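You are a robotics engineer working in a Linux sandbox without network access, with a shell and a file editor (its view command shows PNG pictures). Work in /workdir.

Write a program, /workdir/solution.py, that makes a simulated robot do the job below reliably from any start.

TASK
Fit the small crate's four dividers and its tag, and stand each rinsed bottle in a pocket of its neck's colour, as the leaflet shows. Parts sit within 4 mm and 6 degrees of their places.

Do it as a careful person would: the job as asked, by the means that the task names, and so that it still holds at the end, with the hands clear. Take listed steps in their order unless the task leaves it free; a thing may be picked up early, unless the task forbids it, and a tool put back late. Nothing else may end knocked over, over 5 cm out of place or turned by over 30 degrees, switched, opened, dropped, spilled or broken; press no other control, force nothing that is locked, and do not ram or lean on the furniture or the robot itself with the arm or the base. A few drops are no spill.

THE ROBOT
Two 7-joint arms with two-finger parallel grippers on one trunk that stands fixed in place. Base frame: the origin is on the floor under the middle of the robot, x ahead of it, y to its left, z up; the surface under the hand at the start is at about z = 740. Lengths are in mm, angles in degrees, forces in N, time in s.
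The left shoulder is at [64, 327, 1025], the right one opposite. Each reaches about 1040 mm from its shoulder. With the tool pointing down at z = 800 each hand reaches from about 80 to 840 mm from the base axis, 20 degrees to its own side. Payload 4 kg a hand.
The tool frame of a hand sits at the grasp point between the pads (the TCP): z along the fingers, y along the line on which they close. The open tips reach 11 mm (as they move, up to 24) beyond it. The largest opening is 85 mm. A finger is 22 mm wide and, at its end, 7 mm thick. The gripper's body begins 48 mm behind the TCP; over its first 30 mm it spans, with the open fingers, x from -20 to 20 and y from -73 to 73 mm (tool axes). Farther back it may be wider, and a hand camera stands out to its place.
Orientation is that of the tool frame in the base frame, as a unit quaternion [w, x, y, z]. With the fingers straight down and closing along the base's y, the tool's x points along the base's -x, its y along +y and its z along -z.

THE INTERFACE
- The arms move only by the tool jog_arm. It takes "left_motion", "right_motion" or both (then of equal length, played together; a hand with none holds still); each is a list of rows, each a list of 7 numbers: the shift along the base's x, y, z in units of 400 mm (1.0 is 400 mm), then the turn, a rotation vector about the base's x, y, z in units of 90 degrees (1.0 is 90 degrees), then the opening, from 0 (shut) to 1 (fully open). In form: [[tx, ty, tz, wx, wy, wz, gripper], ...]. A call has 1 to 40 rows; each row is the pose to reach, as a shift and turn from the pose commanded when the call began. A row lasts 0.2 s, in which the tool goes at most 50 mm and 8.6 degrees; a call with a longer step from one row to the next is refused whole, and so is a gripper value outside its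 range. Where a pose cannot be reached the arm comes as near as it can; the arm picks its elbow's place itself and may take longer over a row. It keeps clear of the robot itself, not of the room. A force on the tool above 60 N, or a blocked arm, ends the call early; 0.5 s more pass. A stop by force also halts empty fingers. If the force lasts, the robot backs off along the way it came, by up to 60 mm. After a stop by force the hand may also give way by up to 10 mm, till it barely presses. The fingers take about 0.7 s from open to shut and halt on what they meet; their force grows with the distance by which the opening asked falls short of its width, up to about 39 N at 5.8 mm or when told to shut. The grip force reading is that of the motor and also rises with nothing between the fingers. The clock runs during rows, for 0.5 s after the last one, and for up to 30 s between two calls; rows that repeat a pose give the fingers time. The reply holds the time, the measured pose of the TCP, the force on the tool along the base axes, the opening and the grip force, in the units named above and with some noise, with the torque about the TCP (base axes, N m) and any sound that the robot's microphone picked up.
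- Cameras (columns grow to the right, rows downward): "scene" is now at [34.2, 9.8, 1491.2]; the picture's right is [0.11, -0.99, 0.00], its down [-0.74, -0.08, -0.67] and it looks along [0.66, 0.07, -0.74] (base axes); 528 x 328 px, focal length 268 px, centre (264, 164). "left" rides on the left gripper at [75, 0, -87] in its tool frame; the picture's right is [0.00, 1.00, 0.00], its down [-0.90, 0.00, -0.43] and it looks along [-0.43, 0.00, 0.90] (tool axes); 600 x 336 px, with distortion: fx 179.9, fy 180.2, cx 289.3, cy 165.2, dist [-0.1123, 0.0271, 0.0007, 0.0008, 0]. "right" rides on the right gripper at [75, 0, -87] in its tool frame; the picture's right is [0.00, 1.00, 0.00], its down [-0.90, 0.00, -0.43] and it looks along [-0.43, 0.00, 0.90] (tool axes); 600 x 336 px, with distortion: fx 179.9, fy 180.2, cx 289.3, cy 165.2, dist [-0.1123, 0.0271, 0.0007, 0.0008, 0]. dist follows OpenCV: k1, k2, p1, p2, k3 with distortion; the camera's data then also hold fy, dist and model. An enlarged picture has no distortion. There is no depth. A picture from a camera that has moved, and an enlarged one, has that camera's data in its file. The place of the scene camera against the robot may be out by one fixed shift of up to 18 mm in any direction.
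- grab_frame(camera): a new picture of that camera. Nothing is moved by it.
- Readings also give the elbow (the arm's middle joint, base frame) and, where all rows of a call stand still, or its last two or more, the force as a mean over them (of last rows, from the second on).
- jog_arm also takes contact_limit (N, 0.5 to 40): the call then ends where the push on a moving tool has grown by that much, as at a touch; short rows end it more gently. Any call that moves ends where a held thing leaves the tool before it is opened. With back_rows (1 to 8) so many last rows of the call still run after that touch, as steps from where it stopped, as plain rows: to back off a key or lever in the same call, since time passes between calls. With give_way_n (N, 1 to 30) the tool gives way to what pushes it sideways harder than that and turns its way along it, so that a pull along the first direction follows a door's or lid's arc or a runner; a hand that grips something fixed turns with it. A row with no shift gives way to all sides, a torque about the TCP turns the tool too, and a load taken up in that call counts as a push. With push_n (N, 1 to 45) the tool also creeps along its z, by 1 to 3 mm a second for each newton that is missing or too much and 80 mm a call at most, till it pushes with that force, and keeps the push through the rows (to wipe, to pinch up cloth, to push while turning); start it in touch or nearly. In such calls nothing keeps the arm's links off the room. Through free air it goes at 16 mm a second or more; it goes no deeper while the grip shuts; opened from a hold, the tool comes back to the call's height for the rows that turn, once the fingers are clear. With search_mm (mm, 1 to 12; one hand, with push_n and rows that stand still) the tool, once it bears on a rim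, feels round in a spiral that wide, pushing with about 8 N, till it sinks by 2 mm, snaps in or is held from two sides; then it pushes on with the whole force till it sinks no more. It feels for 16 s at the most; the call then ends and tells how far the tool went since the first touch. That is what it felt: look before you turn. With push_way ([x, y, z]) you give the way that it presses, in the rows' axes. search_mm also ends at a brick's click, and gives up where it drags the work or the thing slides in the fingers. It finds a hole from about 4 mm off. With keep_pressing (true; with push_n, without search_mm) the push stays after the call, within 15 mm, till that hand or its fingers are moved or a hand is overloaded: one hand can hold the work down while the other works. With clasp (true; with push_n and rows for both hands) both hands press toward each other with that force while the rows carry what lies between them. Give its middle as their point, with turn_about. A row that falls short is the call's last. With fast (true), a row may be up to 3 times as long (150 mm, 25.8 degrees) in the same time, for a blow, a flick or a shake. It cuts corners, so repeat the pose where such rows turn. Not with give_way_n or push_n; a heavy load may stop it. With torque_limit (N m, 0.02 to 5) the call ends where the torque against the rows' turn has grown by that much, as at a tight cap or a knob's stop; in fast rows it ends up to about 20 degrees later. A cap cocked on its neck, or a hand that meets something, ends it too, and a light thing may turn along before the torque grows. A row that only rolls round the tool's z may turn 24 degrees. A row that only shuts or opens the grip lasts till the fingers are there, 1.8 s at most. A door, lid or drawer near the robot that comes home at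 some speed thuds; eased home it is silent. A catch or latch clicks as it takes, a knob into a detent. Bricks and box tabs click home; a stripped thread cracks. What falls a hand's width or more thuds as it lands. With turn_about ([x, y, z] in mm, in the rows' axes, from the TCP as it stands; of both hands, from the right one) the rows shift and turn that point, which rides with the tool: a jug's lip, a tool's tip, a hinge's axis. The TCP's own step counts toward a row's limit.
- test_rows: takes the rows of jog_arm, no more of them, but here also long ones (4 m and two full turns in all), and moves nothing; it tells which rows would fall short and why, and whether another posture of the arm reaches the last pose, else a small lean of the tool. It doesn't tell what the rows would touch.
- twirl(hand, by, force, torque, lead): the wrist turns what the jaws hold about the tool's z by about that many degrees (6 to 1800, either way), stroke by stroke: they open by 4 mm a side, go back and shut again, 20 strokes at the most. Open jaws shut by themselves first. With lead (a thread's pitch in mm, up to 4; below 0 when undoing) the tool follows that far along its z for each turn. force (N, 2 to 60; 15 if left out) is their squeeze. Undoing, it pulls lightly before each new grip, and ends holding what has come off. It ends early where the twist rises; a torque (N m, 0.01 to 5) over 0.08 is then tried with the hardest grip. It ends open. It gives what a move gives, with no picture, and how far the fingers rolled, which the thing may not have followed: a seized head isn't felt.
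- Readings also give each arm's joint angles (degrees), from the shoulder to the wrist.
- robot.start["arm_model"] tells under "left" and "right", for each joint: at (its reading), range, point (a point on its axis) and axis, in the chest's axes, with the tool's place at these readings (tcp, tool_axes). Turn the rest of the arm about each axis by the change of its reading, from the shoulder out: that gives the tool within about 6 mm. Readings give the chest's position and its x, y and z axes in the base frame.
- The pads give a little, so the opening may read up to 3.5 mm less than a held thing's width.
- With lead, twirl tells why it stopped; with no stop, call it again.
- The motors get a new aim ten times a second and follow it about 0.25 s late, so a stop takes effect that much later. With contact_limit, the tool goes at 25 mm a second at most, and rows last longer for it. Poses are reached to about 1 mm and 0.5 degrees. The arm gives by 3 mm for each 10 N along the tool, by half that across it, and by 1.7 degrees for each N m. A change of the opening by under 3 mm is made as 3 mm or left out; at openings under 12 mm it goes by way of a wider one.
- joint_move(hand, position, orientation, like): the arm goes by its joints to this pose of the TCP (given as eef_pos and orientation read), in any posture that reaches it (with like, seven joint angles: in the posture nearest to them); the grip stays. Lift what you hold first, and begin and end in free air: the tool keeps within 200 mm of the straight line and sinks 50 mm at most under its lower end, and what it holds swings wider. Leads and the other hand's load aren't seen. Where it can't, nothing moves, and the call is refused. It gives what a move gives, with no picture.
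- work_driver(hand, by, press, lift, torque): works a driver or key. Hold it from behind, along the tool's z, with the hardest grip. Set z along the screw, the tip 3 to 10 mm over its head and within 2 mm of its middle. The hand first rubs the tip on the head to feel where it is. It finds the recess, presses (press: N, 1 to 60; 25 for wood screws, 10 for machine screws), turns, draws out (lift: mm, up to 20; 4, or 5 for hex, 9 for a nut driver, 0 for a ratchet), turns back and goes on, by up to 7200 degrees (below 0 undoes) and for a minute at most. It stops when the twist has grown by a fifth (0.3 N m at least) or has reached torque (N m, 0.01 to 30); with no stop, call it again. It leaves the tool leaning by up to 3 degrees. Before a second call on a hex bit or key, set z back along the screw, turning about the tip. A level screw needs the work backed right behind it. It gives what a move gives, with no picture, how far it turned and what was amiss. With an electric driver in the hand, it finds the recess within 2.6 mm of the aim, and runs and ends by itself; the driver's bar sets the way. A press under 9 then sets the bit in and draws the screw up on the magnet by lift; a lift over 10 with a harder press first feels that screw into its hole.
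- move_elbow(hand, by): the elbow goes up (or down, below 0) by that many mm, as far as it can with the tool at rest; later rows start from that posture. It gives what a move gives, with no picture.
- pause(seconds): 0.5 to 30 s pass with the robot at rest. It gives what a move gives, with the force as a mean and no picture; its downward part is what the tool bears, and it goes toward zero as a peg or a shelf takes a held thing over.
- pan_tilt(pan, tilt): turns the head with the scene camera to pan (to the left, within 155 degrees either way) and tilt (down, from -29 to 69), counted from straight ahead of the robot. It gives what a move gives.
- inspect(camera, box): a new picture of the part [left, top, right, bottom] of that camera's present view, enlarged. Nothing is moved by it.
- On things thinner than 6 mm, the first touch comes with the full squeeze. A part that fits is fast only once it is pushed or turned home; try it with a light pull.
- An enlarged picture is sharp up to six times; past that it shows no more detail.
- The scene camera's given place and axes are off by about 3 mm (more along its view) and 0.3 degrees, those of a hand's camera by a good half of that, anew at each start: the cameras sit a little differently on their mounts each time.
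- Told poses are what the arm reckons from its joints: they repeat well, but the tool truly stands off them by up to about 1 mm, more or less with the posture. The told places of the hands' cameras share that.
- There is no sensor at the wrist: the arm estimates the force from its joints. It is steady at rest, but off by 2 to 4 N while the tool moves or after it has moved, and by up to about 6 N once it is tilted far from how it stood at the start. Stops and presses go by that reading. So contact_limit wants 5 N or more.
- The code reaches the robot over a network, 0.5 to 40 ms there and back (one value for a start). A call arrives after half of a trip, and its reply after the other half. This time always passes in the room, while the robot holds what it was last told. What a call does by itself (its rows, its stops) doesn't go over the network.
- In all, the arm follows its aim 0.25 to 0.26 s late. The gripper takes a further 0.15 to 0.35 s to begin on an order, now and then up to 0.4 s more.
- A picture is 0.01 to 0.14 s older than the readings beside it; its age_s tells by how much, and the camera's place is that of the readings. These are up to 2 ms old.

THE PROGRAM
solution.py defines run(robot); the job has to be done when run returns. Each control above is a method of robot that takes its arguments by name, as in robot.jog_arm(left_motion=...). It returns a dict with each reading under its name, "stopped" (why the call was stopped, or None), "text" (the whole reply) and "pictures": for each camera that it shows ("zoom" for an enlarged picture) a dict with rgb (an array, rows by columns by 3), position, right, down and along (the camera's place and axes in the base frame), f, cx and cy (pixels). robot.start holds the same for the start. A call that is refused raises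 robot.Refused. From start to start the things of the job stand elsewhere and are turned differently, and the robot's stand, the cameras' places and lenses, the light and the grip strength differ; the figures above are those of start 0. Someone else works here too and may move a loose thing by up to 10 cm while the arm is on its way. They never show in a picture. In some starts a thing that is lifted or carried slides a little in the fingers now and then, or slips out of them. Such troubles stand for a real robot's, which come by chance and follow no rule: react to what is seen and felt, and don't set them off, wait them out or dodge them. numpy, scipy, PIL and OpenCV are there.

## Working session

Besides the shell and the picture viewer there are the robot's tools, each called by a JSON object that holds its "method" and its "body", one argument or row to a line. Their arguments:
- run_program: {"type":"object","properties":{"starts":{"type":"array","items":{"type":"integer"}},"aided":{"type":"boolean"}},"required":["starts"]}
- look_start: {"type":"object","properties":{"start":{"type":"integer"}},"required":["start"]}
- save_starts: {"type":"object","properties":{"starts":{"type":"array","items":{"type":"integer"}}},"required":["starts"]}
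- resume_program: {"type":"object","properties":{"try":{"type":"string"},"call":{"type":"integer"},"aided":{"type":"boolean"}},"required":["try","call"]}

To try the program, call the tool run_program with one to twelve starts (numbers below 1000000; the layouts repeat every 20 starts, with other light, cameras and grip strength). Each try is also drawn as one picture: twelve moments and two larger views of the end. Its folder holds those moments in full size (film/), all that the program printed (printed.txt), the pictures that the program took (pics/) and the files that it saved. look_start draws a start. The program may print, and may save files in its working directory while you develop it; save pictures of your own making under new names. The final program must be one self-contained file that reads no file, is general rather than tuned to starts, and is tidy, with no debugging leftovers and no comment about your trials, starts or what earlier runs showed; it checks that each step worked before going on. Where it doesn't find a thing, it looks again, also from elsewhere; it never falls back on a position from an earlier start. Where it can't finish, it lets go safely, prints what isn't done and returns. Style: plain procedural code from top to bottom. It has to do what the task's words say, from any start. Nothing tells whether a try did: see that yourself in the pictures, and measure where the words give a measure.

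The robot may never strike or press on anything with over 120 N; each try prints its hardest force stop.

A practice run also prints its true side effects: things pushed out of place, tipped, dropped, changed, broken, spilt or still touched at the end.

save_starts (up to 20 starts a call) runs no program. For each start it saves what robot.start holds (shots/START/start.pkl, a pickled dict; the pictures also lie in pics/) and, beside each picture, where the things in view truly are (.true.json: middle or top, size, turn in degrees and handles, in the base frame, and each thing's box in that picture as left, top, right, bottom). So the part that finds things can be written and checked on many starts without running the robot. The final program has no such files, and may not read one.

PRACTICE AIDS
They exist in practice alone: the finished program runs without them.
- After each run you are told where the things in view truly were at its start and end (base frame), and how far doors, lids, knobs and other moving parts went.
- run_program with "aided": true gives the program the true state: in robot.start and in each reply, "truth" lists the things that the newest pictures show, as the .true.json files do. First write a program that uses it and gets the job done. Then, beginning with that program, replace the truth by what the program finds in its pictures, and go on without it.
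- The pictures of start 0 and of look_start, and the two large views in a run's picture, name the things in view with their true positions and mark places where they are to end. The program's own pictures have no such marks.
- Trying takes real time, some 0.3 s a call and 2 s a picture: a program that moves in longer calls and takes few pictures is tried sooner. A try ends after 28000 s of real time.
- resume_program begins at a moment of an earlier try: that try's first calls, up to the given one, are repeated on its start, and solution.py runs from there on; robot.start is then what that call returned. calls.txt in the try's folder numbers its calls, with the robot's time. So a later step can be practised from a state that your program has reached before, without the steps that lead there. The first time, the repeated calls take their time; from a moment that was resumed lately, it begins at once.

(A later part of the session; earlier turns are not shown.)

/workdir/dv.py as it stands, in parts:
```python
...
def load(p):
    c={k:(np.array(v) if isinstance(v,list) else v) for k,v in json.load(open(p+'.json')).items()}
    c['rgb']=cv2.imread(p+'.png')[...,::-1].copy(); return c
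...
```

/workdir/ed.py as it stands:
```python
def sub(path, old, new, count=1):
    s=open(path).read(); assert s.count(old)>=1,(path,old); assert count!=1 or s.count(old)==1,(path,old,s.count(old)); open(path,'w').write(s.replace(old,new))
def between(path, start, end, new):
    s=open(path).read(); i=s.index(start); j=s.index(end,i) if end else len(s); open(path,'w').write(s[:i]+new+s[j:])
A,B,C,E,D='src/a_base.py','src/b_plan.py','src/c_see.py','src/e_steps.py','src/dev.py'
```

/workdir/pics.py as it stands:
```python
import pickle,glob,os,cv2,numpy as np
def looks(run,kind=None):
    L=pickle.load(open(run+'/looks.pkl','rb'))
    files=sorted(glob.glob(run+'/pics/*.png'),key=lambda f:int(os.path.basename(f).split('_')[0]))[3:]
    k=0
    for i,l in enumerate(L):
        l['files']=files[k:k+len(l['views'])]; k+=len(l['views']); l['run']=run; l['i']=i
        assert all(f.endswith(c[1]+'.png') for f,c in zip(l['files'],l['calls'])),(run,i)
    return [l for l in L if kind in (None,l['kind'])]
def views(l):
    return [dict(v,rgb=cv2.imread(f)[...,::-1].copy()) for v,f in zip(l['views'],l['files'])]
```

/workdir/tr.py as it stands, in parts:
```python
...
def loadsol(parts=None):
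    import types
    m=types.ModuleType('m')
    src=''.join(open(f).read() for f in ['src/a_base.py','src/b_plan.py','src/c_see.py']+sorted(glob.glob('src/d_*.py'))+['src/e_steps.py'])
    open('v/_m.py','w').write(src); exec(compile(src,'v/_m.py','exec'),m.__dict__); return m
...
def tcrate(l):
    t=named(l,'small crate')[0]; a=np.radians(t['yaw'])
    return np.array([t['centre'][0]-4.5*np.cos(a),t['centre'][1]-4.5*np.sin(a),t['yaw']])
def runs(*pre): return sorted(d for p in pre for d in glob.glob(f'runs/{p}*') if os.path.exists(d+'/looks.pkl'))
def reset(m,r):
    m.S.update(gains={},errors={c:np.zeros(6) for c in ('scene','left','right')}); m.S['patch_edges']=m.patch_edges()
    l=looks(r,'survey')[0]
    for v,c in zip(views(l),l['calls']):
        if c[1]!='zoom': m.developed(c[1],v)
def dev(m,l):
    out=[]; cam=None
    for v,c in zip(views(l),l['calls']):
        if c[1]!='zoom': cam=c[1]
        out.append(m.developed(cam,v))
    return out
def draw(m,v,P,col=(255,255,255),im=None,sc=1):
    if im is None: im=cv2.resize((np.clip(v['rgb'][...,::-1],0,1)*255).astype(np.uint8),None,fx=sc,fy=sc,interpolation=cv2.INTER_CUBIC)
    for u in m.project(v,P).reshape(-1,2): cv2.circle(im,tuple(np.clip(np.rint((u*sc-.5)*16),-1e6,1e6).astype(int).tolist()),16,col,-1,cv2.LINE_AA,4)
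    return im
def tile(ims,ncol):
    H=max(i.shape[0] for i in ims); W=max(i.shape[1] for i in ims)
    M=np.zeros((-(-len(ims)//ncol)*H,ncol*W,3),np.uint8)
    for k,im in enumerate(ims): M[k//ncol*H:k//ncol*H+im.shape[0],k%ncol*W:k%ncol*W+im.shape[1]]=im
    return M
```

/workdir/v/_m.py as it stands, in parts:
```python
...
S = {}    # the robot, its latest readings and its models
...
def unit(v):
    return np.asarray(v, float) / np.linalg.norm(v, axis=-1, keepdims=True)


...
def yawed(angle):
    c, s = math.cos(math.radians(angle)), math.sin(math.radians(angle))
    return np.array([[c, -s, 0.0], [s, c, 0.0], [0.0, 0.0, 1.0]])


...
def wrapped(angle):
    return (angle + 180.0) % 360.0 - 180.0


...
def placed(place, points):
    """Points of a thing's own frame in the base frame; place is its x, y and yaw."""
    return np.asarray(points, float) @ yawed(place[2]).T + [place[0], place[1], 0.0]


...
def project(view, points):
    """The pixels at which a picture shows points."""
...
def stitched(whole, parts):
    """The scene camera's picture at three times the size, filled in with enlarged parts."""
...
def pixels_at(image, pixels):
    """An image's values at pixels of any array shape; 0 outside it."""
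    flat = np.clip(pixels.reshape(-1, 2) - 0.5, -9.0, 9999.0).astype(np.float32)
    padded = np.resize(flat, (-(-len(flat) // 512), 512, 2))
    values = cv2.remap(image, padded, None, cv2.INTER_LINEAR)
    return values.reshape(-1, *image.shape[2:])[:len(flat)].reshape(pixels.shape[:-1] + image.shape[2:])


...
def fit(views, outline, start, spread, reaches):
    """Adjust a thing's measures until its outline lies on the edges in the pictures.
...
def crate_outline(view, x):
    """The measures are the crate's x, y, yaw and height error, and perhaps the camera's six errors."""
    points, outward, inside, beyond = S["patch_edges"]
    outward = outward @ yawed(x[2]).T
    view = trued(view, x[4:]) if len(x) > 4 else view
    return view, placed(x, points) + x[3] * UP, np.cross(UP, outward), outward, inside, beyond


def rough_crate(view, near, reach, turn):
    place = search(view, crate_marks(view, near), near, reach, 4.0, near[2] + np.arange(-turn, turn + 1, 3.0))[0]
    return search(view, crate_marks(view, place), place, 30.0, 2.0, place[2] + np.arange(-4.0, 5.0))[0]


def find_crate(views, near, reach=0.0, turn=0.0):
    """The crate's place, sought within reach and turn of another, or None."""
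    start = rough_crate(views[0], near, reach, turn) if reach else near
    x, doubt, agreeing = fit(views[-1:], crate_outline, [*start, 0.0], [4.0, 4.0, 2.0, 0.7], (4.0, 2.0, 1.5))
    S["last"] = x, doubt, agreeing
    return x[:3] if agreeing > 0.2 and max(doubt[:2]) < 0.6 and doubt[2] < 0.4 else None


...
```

View /workdir/v/a.png

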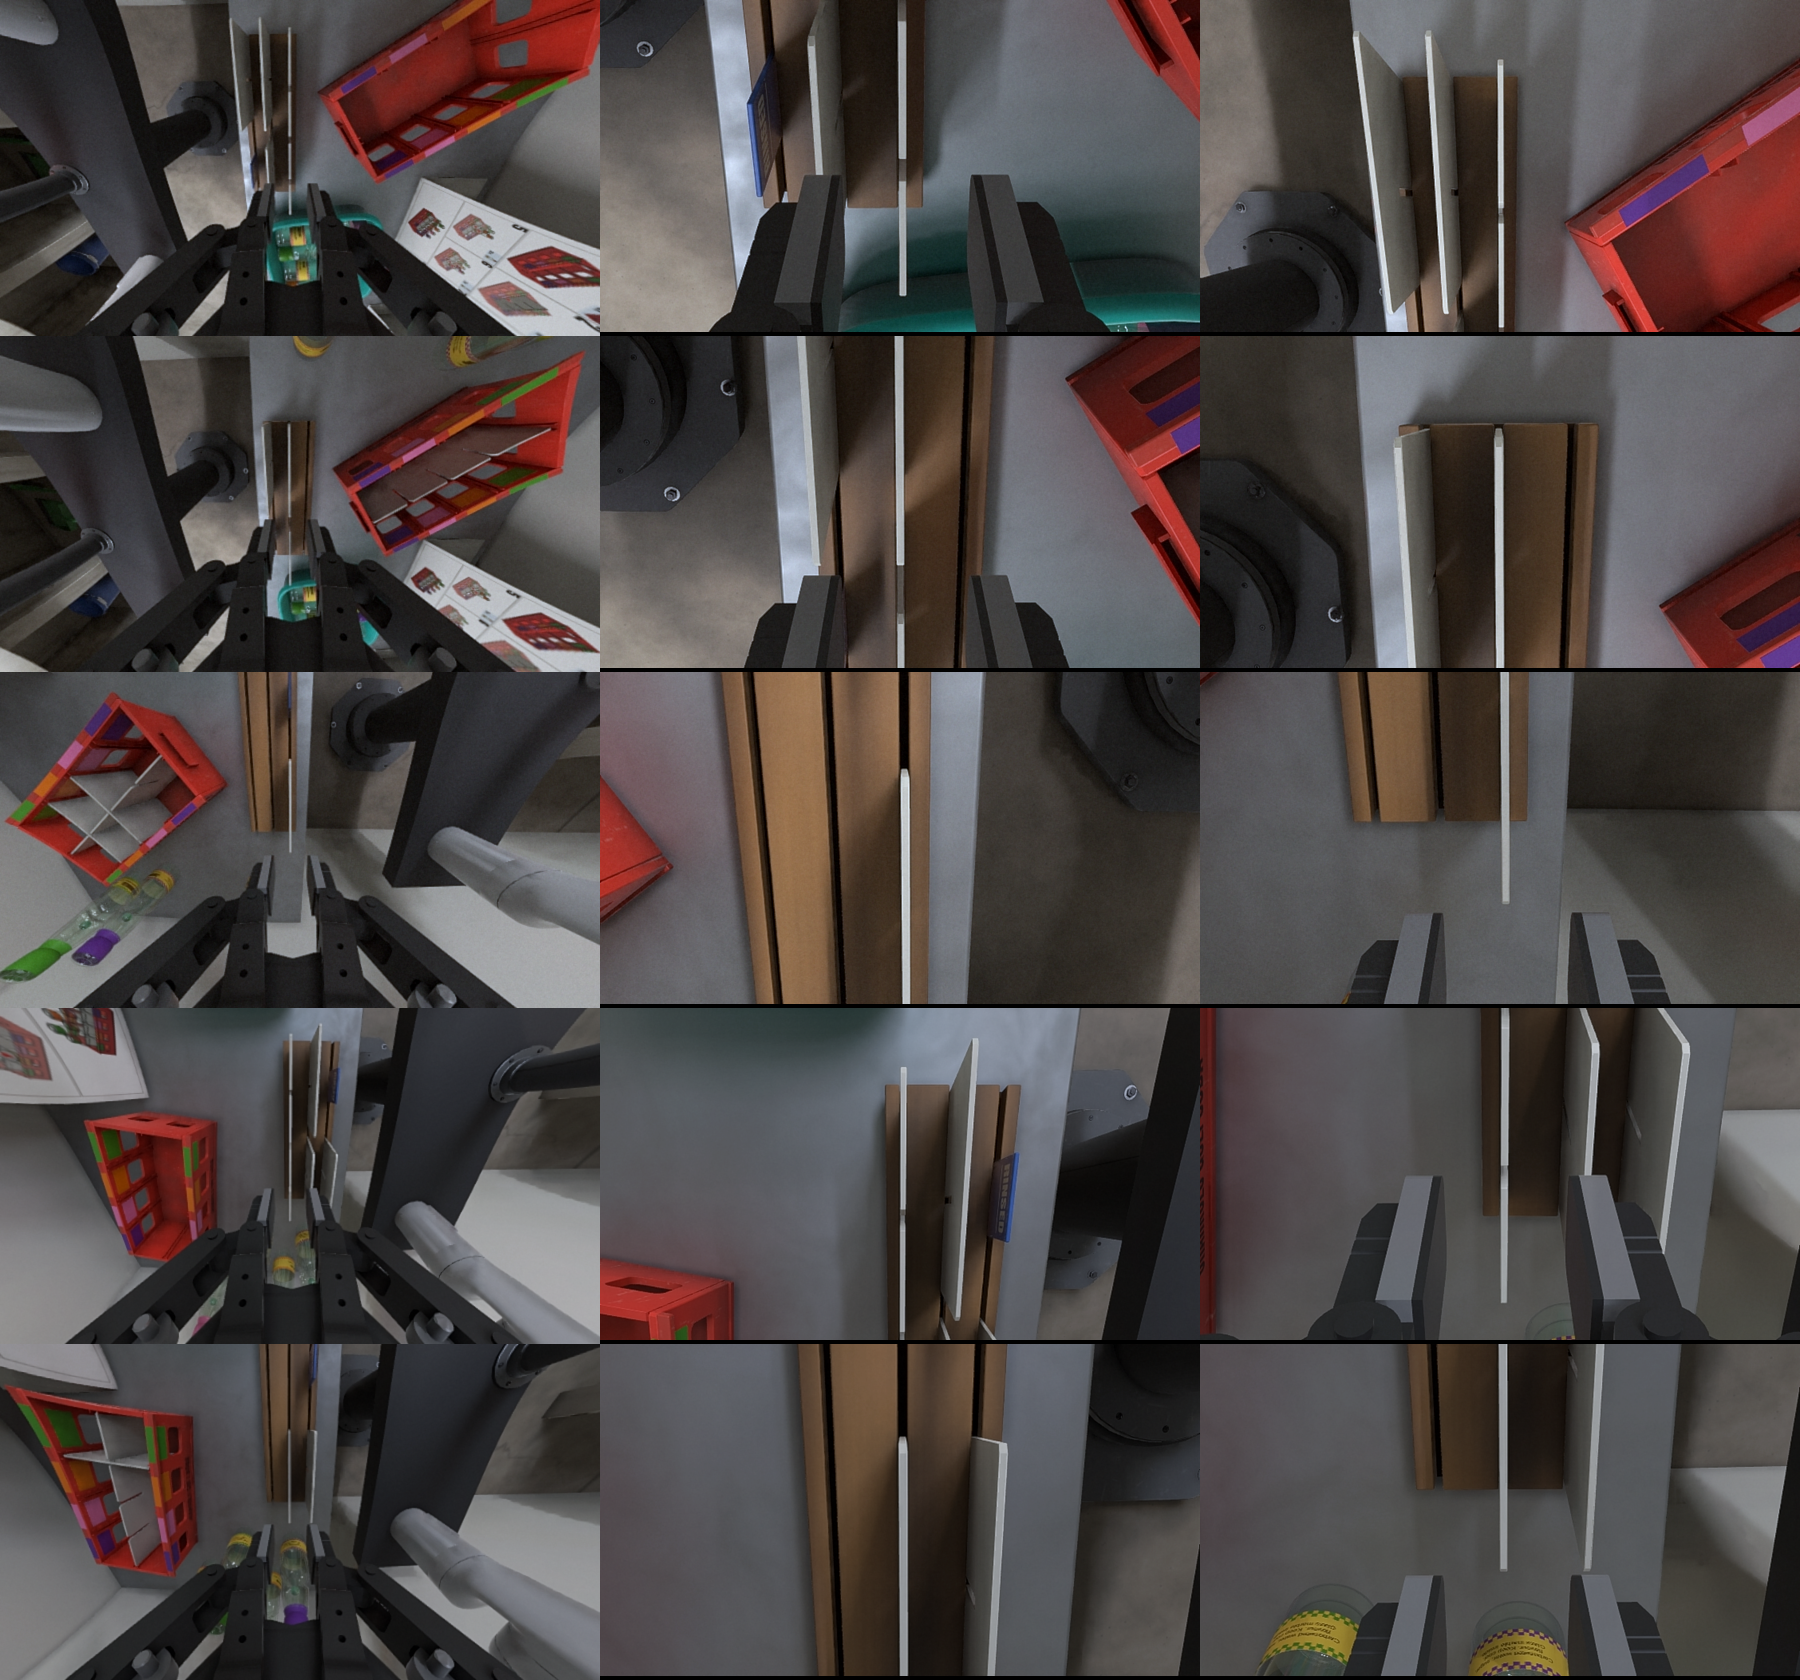

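```bash
cd /workdir && export OMP_NUM_THREADS=1 && cat >> tr.py <<'E'
def pano(m,l):
    V=dev(m,l); return m.stitched(V[0],V[1:10])
def alltruth(l): 
    T=list(l['truth']); return T+[t for t in (l.get('start_truth') or []) if t['name'] in('small tub','divider rack') and not any(u['name']==t['name'] for u in T)]
E
cat > t_sc.py <<'E'
from tr import *
import time
m=loadsol(); out={}
for r in runs('010','011','012'):
    reset(m,r); l=looks(r,'survey')[0]; p=pano(m,l); t=tcrate(l); t0=time.time()
    c=m.find_crate([p],np.array([600.,100.,0.]),450,180); t1=time.time()-t0
    x,d,a=m.S['last']; e=x[:3]-t; e[2]=m.wrapped(e[2])
    cam=np.zeros(6)
    q=m.fit([p],lambda v,x:m.crate_outline(v,[*c,0,*x]),np.zeros(6),[10,10,10,.3,.3,.3],(4,2))
    print(r[-3:],'err',e,round(x[3],1),d[:3],round(a,2),round(t1,1),'s',c is not None)
E
python3 t_sc.py
```

```text
Traceback (most recent call last):
  File "/workdir/t_sc.py", line 9, in <module>
    q=m.fit([p],lambda v,x:m.crate_outline(v,[*c,0,*x]),np.zeros(6),[10,10,10,.3,.3,.3],(4,2))
  File "v/_m.py", line 693, in fit
    normal, wanted, scale, found = map(np.concatenate, zip(*[find_edges(*outline(view, x), reach) for view in views]))
                                                                         ~~~~~~~^^^^^^^^^
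  File "/workdir/t_sc.py", line 9, in <lambda>
    q=m.fit([p],lambda v,x:m.crate_outline(v,[*c,0,*x]),np.zeros(6),[10,10,10,.3,.3,.3],(4,2))
                                             ^^^^^^^^^
TypeError: Value after * must be an iterable, not NoneType
```

```bash
cd /workdir && export OMP_NUM_THREADS=1 && cat > t_sc.py <<'E'
from tr import *
import time
m=loadsol(); out={}
for r in runs('010','011','012'):
    reset(m,r); l=looks(r,'survey')[0]; p=pano(m,l); t=tcrate(l); t0=time.time()
    s=m.rough_crate(p,np.array([600.,100.,0.]),450,180); t1=time.time()-t0
    e=s-t; e[2]=m.wrapped(e[2])
    x,d,a=m.fit([p],m.crate_outline,[*s,0],[20,20,3,15],(5,3,2,1.5)); e2=x[:3]-t; e2[2]=m.wrapped(e2[2])
    print(r[-3:],'rough',e,'fit',e2,round(x[3],1),d,round(a,2),round(t1,1),'s')
E
python3 t_sc.py
```

```text
t20 rough [ 6.52 -3.39  0.  ] fit [ 0.82 -5.68  0.06] 4.9 [1.01 0.35 0.08 0.86] 0.99 0.4 s
t23 rough [0.24 0.51 1.  ] fit [-6.52 -1.79  0.76] 5.7 [1.12 0.4  0.09 0.95] 0.98 0.5 s
t33 rough [11.49  5.24  0.  ] fit [7.4  3.27 0.31] 4.0 [1.03 0.38 0.09 1.01] 0.98 0.3 s
t36 rough [18.86 14.42  0.  ] fit [ 5.82 10.88  0.36] 10.9 [1.12 0.44 0.11 1.17] 0.9 0.3 s
100 rough [ 2.52 -4.39  0.  ] fit [-6.02 -7.18  0.07] 6.4 [1.1  0.38 0.09 0.95] 1.0 0.3 s
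101 rough [35.5  5.   0. ] fit [15.27  0.6   0.7 ] 16.7 [1.06 0.29 0.1  1.05] 0.94 0.3 s
102 rough [-15.16  -3.5    1.  ] fit [-11.62  -2.71   0.75] -1.5 [0.95 0.27 0.09 1.08] 0.62 0.3 s
103 rough [20.24 -3.49  1.  ] fit [ 0.85 -9.28  0.39] 14.5 [1.64 0.58 0.12 1.37] 0.95 0.3 s
104 rough [10.  -2.5  0. ] fit [-1.6  -5.8   0.39] 13.2 [0.63 0.21 0.07 0.79] 0.99 0.3 s
105 rough [15.22  5.57  0.  ] fit [ 6.95  3.07 -0.1 ] 10.3 [0.66 0.22 0.07 0.83] 0.95 0.4 s
106 rough [  3.24 -10.49   0.  ] fit [ -2.08 -11.42  -0.09] 6.0 [0.62 0.14 0.07 0.75] 0.96 0.3 s
107 rough [9.24 0.51 0.  ] fit [ 0.83  0.   -0.04] 10.3 [0.7  0.18 0.09 0.96] 0.98 0.3 s
108 rough [ 5.92 -5.5   0.  ] fit [ 0.74 -4.37  0.07] 4.4 [0.75 0.14 0.08 0.81] 0.98 0.3 s
109 rough [17.  10.5  0. ] fit [0.51 7.06 0.4 ] 14.3 [1.13 0.35 0.1  1.08] 0.91 0.3 s
110 rough [9.52 3.53 0.  ] fit [2.53 2.36 0.21] 7.5 [0.99 0.27 0.09 0.98] 0.89 0.3 s
111 rough [20.47  7.52  0.  ] fit [6.82 6.28 0.31] 11.1 [1.16 0.26 0.1  1.08] 0.98 0.3 s
112 rough [10.16 -1.5   0.  ] fit [ 6.11 -0.85  0.03] 2.4 [1.08 0.18 0.09 1.01] 0.95 0.3 s
113 rough [11.49  7.24  0.  ] fit [ 1.06  3.85 -0.08] 9.3 [1.08 0.41 0.09 1.06] 0.96 0.3 s
114 rough [ 1.16 -1.5   0.  ] fit [-9.19 -2.21 -0.14] 9.9 [0.99 0.18 0.09 0.98] 0.99 0.3 s
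115 rough [ 1.69 13.51  0.  ] fit [-10.66  10.43   0.4 ] 14.1 [0.69 0.26 0.08 0.88] 0.98 0.5 s
116 rough [ 2.86 -3.58  0.  ] fit [-6.85 -5.55 -0.08] 9.6 [1.01 0.38 0.1  1.07] 0.91 0.3 s
117 rough [-1.78  2.57  0.  ] fit [-6.49  2.83  0.13] 5.6 [0.63 0.14 0.07 0.76] 0.98 0.3 s
118 rough [16.86 -3.42  0.  ] fit [ 3.5  -7.16 -0.12] 11.2 [1.13 0.37 0.09 1.05] 0.98 0.3 s
119 rough [-15.   -2.5  -1. ] fit [-13.14  -3.25  -0.39] 1.2 [1.28 0.31 0.12 1.39] 0.59 0.4 s
```

```bash
cd /workdir && export OMP_NUM_THREADS=1 && cat >> tr.py <<'E'
def calpano(m,l,first=None):
    """panorama with the scene camera shifted so that the crate is where it truly is"""
    p=pano(m,l); t=tcrate(l)
    s=m.rough_crate(p,t,60,6); x,d,a=m.fit([p],m.crate_outline,[*s,0],[30,30,3,15],(5,3,2,1.5))
    sh=np.array([t[0]-x[0],t[1]-x[1],-x[3]])
    m.S['errors']['scene'][:3]+=np.array([p['right'],p['down'],p['along']])@sh
    p['position']=p['position']+sh
    return p
def tbottles(m,l):
    T=alltruth(l); tub=[t for t in T if t['name']=='small tub']; out=[]
    for t in T:
        if t['name'].endswith('bottle'):
            c=t['name'].split('-')[0]; ce=np.array(t['centre'],float)
            if t['tilt']<30: ax=m.UP
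            else:
                ax=m.yawed(t['yaw'])[:,0]; ax=ax*np.sign(ax[0])*(1 if c in('pink','purple') else -1)
                if abs(ax[0])<.7: ax=m.yawed(t['yaw']+90)[:,0]; ax=ax*np.sign(ax[0])*(1 if c in('pink','purple') else -1)
            if not any(np.linalg.norm(b['foot']-(ce-114*ax))<12 for b in out): out.append(dict(colour=c,foot=ce-114*ax,axis=ax))
    return out
E
cat > t_hs.py <<'E'
from tr import *
import collections
m=loadsol(); D=collections.defaultdict(list); ims=[]
for r in runs('010','011','012'):
    reset(m,r); l=looks(r,'survey')[0]; p=calpano(m,l); rgb=cv2.GaussianBlur(p['rgb'],(0,0),.7); im=None
    def at(name,P):
        global im
        c=m.pixels_at(rgb,m.project(p,np.array(P))); D[name].append(np.median(cv2.cvtColor(c[None],cv2.COLOR_RGB2HSV)[0],axis=0)); im=draw(m,p,np.array(P),im=im)
    for b in tbottles(m,l):
        d=p['position']-b['foot']-205*b['axis']; tw=m.unit(d-b['axis']*(d@b['axis'])); sd=np.cross(b['axis'],tw)
        k='S' if b['axis'][2]>.9 else 'L'
        at(b['colour']+k,[b['foot']+h*b['axis']+18*(np.cos(a)*tw+np.sin(a)*sd) for h in(195,205,215) for a in(-.6,0,.6)])
        at('yellow'+k,[b['foot']+h*b['axis']+29*(np.cos(a)*tw+np.sin(a)*sd) for h in(44,52,60) for a in(-.6,0,.6)])
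    T={t['name']:t for t in alltruth(l)}; pl=lambda n:[*T[n]['centre'][:2],T[n]['yaw']]
    at('rack top',m.placed(pl('divider rack'),[(x,-41,766) for x in range(-130,131,20)]))
    at('rack front',m.placed(pl('divider rack'),[(x,-46,753) for x in range(-130,131,20)]))
    at('tag',m.placed(pl('crate tag'),[(x,0,z) for x in (-15,0,15) for z in (775,783)]))
    at('tub',m.placed(pl('small tub'),[(x,y,808) for x in (-120,0,120) for y in (-143,143)]))
    if r[-3:] in('103','115'): ims.append(im[150:750,250:1400])
for k in sorted(D): a=np.array(D[k]); print(k.ljust(11),*[np.percentile(a[:,i],[0,5,50,95,100]) for i in range(3)])
cv2.imwrite('v/a.png',tile(ims,1))
E
python3 t_hs.py
```

```text
Traceback (most recent call last):
  File "/workdir/t_hs.py", line 15, in <module>
    at('rack top',m.placed(pl('divider rack'),[(x,-41,766) for x in range(-130,131,20)]))
                           ~~^^^^^^^^^^^^^^^^
  File "/workdir/t_hs.py", line 14, in <lambda>
    T={t['name']:t for t in alltruth(l)}; pl=lambda n:[*T[n]['centre'][:2],T[n]['yaw']]
                                                        ~^^^
KeyError: 'divider rack'
```

View /workdir/v/a.png

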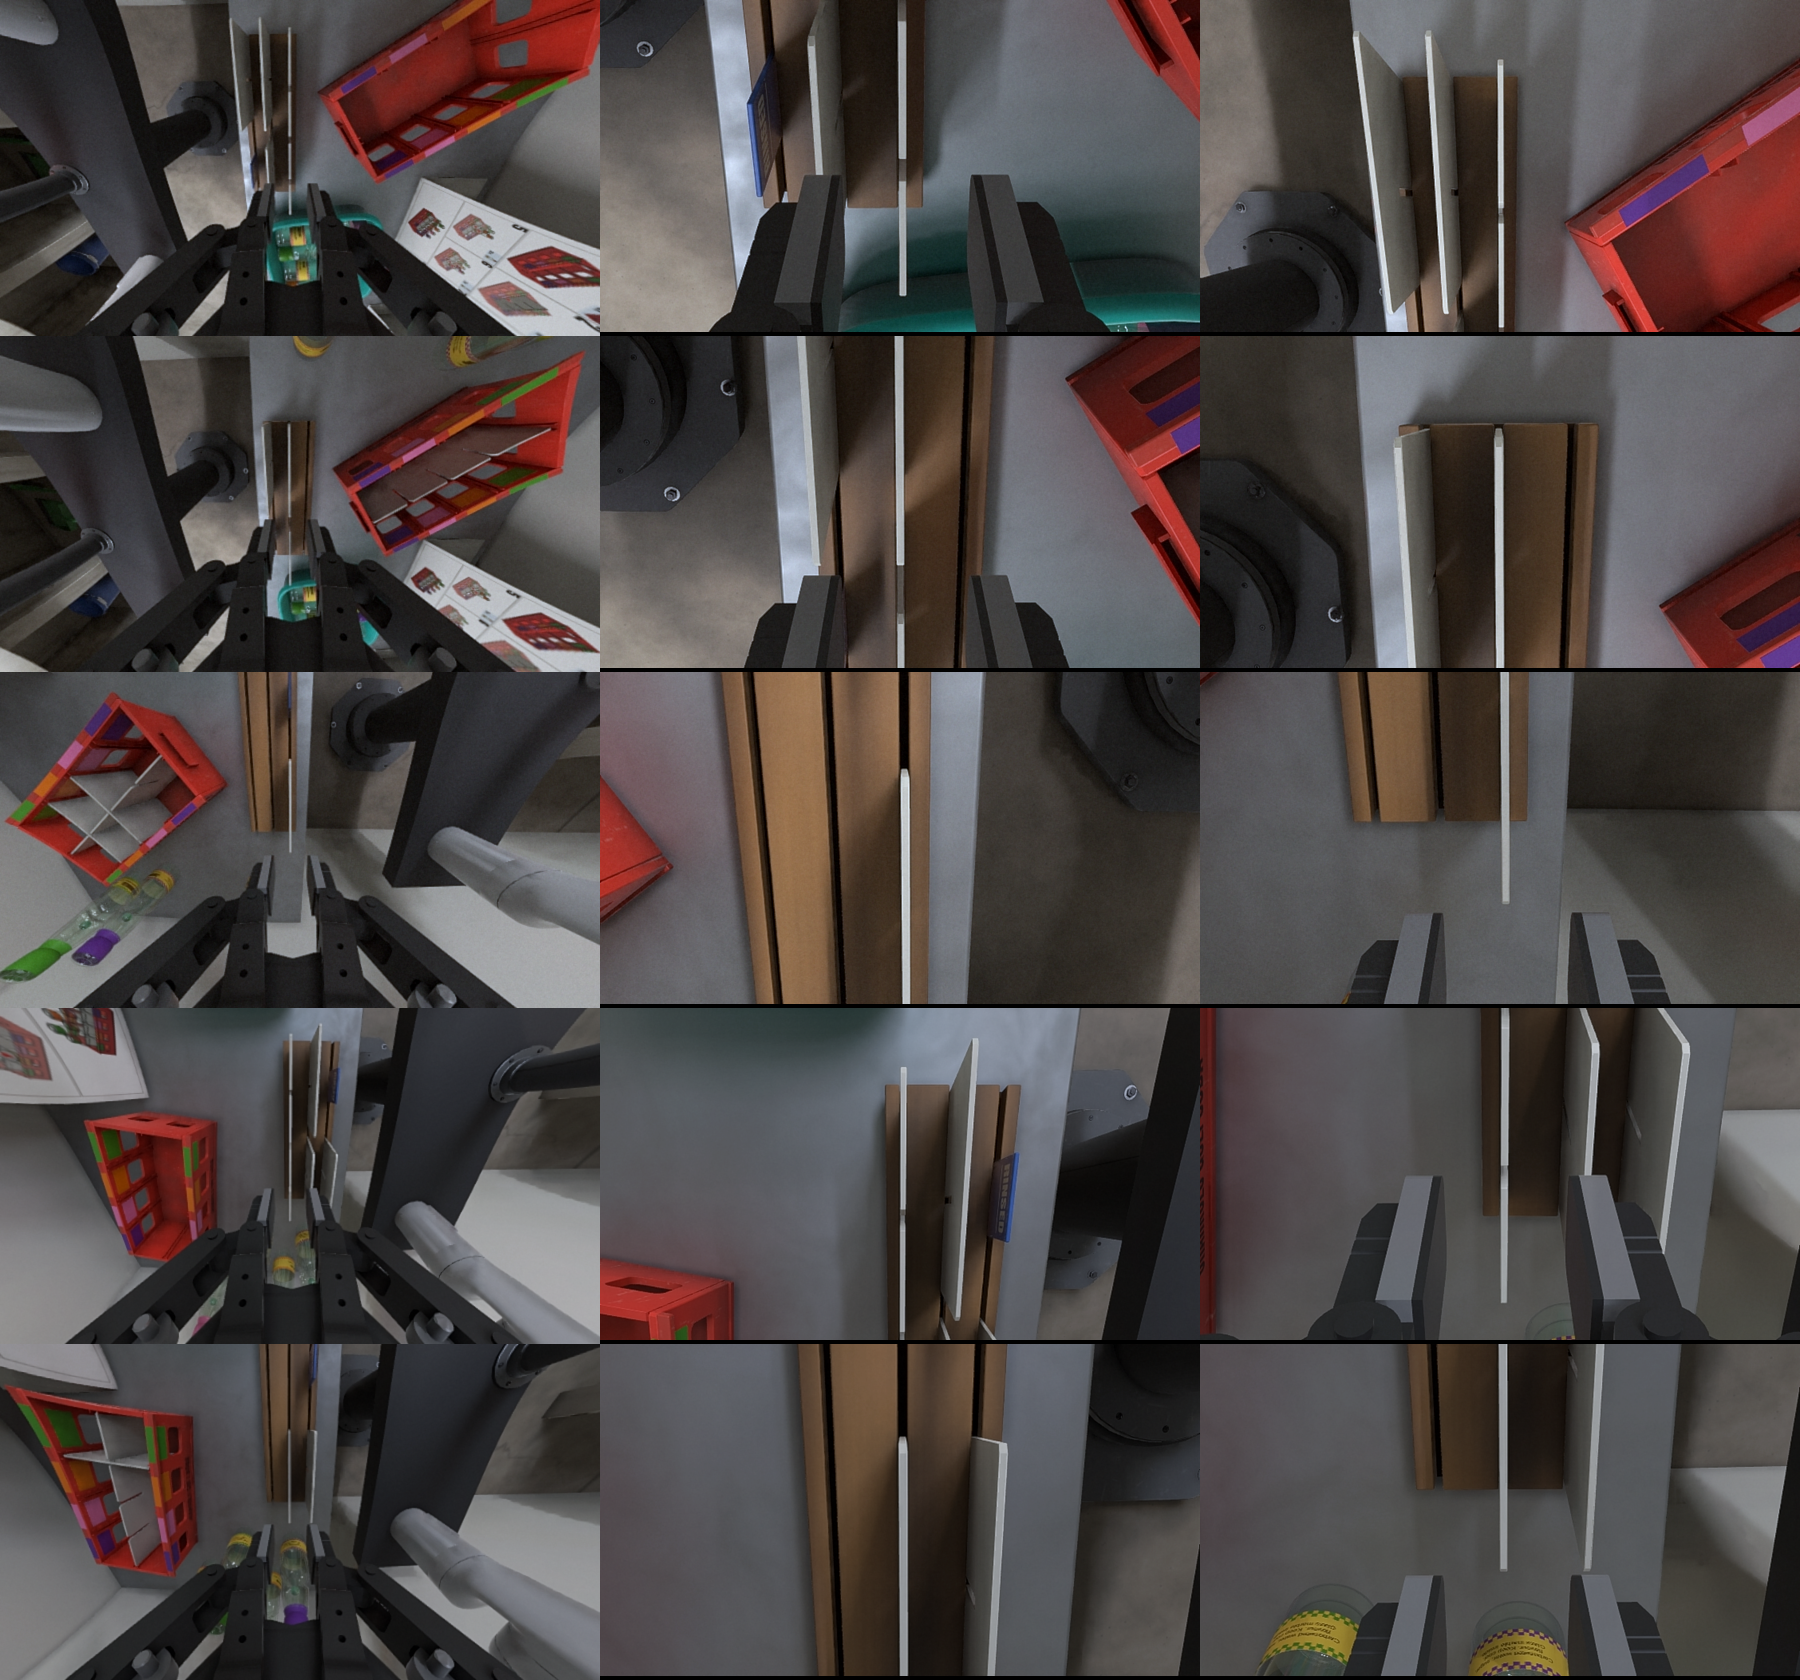

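```bash
cd /workdir && export OMP_NUM_THREADS=1 && python3 - <<'E'
from ed import *
between('tr.py','def alltruth','def calpano','''def alltruth(l):
    n=int(l['run'].split('start')[1])%20; T=list(l['truth'])
    st=pickle.load(open(glob.glob(f'runs/01[12]_start{100+n}')[0]+'/looks.pkl','rb'))[0]['start_truth']
    return T+[t for t in st if t['name'] in('small tub','divider rack') and not any(u['name']==t['name'] for u in T)]
''')
E
python3 t_hs.py
```

```text
greenL      [102.1  102.2  103.93 105.38 119.93] [0.56 0.65 0.67 0.7  0.7 ] [0.31 0.31 0.46 0.63 0.66]
greenS      [ 99.58  99.96 101.56 105.51 107.18] [0.21 0.24 0.72 0.75 0.78] [0.3  0.32 0.38 0.47 0.52]
orangeL     [25.92 26.13 26.77 27.36 27.44] [0.44 0.61 0.85 0.88 0.89] [0.38 0.41 0.66 0.9  0.91]
orangeS     [25.99 26.25 26.82 34.12 36.49] [0.24 0.32 0.91 0.94 0.95] [0.35 0.43 0.6  0.76 0.81]
pinkL       [295.65 317.38 325.19 327.4  327.55] [0.16 0.2  0.43 0.45 0.46] [0.27 0.29 0.56 0.72 0.78]
pinkS       [ 98.34 327.34 329.66 330.84 330.86] [0.15 0.24 0.48 0.5  0.51] [0.34 0.47 0.58 0.72 0.79]
purpleL     [197.11 210.48 262.73 264.54 265.39] [0.46 0.47 0.58 0.61 0.62] [0.23 0.25 0.41 0.54 0.55]
purpleS     [107.74 258.22 269.41 271.09 271.54] [0.1  0.25 0.65 0.67 0.69] [0.23 0.3  0.37 0.45 0.48]
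rack front  [ 24.83  25.11  27.03 232.3  233.25] [0.03 0.04 0.49 0.57 0.58] [0.16 0.18 0.23 0.29 0.32]
rack top    [26.83 26.99 27.74 28.35 28.44] [0.44 0.44 0.47 0.56 0.61] [0.19 0.21 0.3  0.39 0.41]
tag         [ 24.82 122.7  222.63 225.66 227.86] [0.33 0.37 0.64 0.72 0.76] [0.27 0.29 0.41 0.52 0.53]
tub         [177.11 177.81 178.91 180.29 180.39] [0.33 0.46 0.6  0.7  0.72] [0.41 0.42 0.56 0.64 0.73]
yellowL     [45.74 47.   48.87 57.08 93.31] [0.32 0.47 0.65 0.69 0.71] [0.32 0.34 0.62 0.88 0.9 ]
yellowS     [ 23.26  35.09  45.53  56.95 326.76] [0.2  0.34 0.68 0.73 0.95] [0.28 0.31 0.43 0.59 0.76]
```

View /workdir/v/a.png

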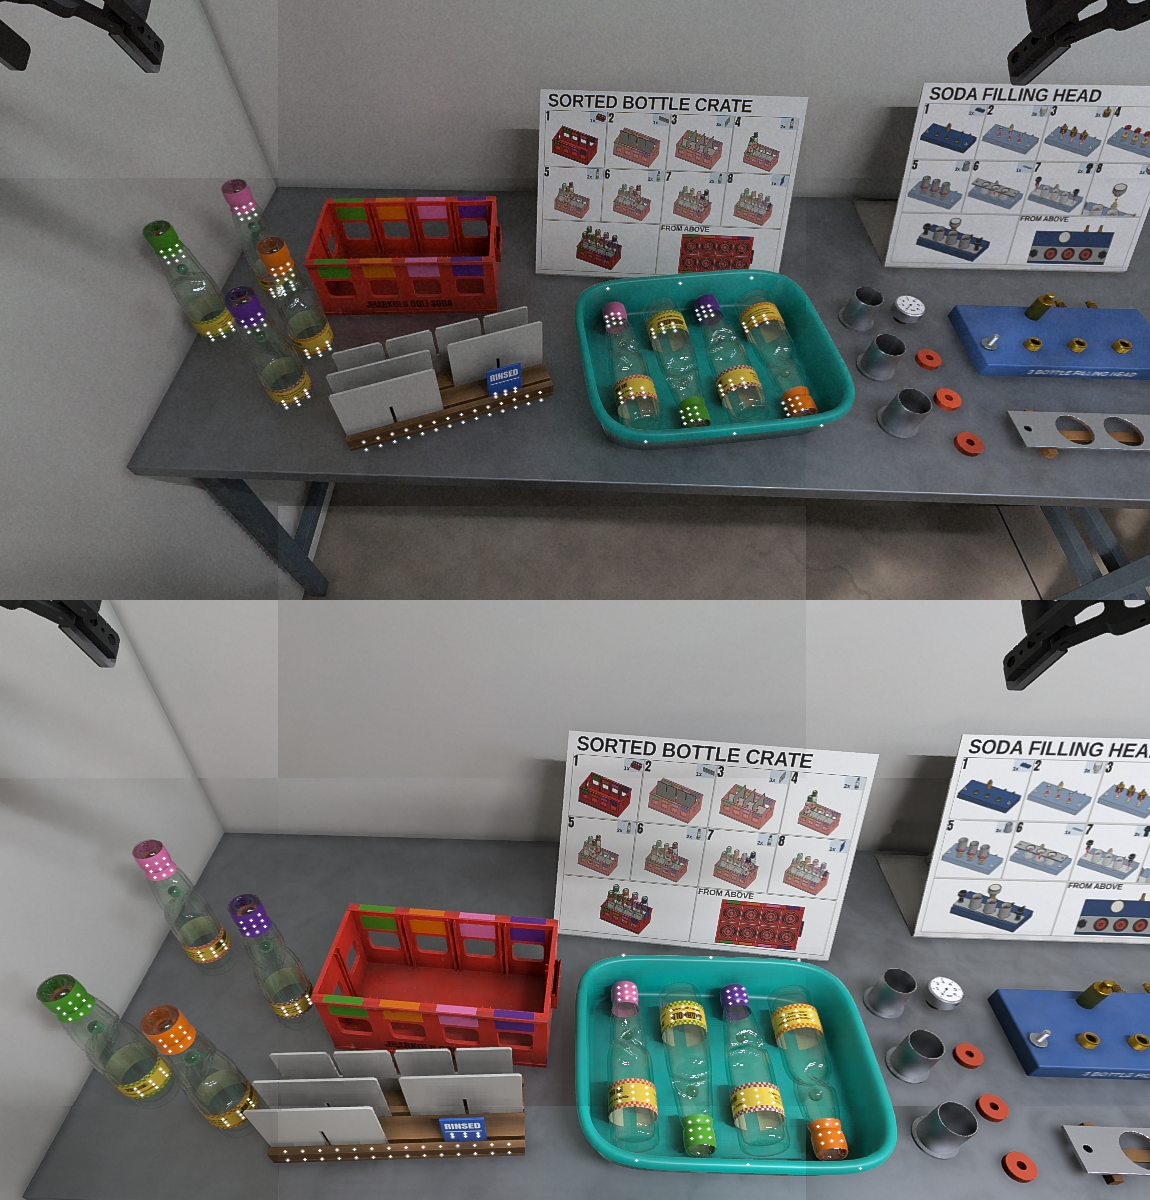

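```bash
cd /workdir && export OMP_NUM_THREADS=1 && cat > t_x.py <<'E'
from tr import *
m=loadsol(); ims=[]
for r in runs('011_start103','011_start102','012_start119','011_start101'):
    reset(m,r); l=looks(r,'survey')[0]; p=calpano(m,l); t=tcrate(l)
    u=m.project(p,np.array([*t[:2],850.])).astype(int); sc=3
    im=draw(m,p,m.crate_outline(p,[*t,0])[1],sc=sc)
    ims.append(im[sc*(u[1]-85):sc*(u[1]+85),sc*(u[0]-160):sc*(u[0]+160)])
cv2.imwrite('v/a.png',tile(ims,2))
E
python3 t_x.py
```

```text
(no output)
```

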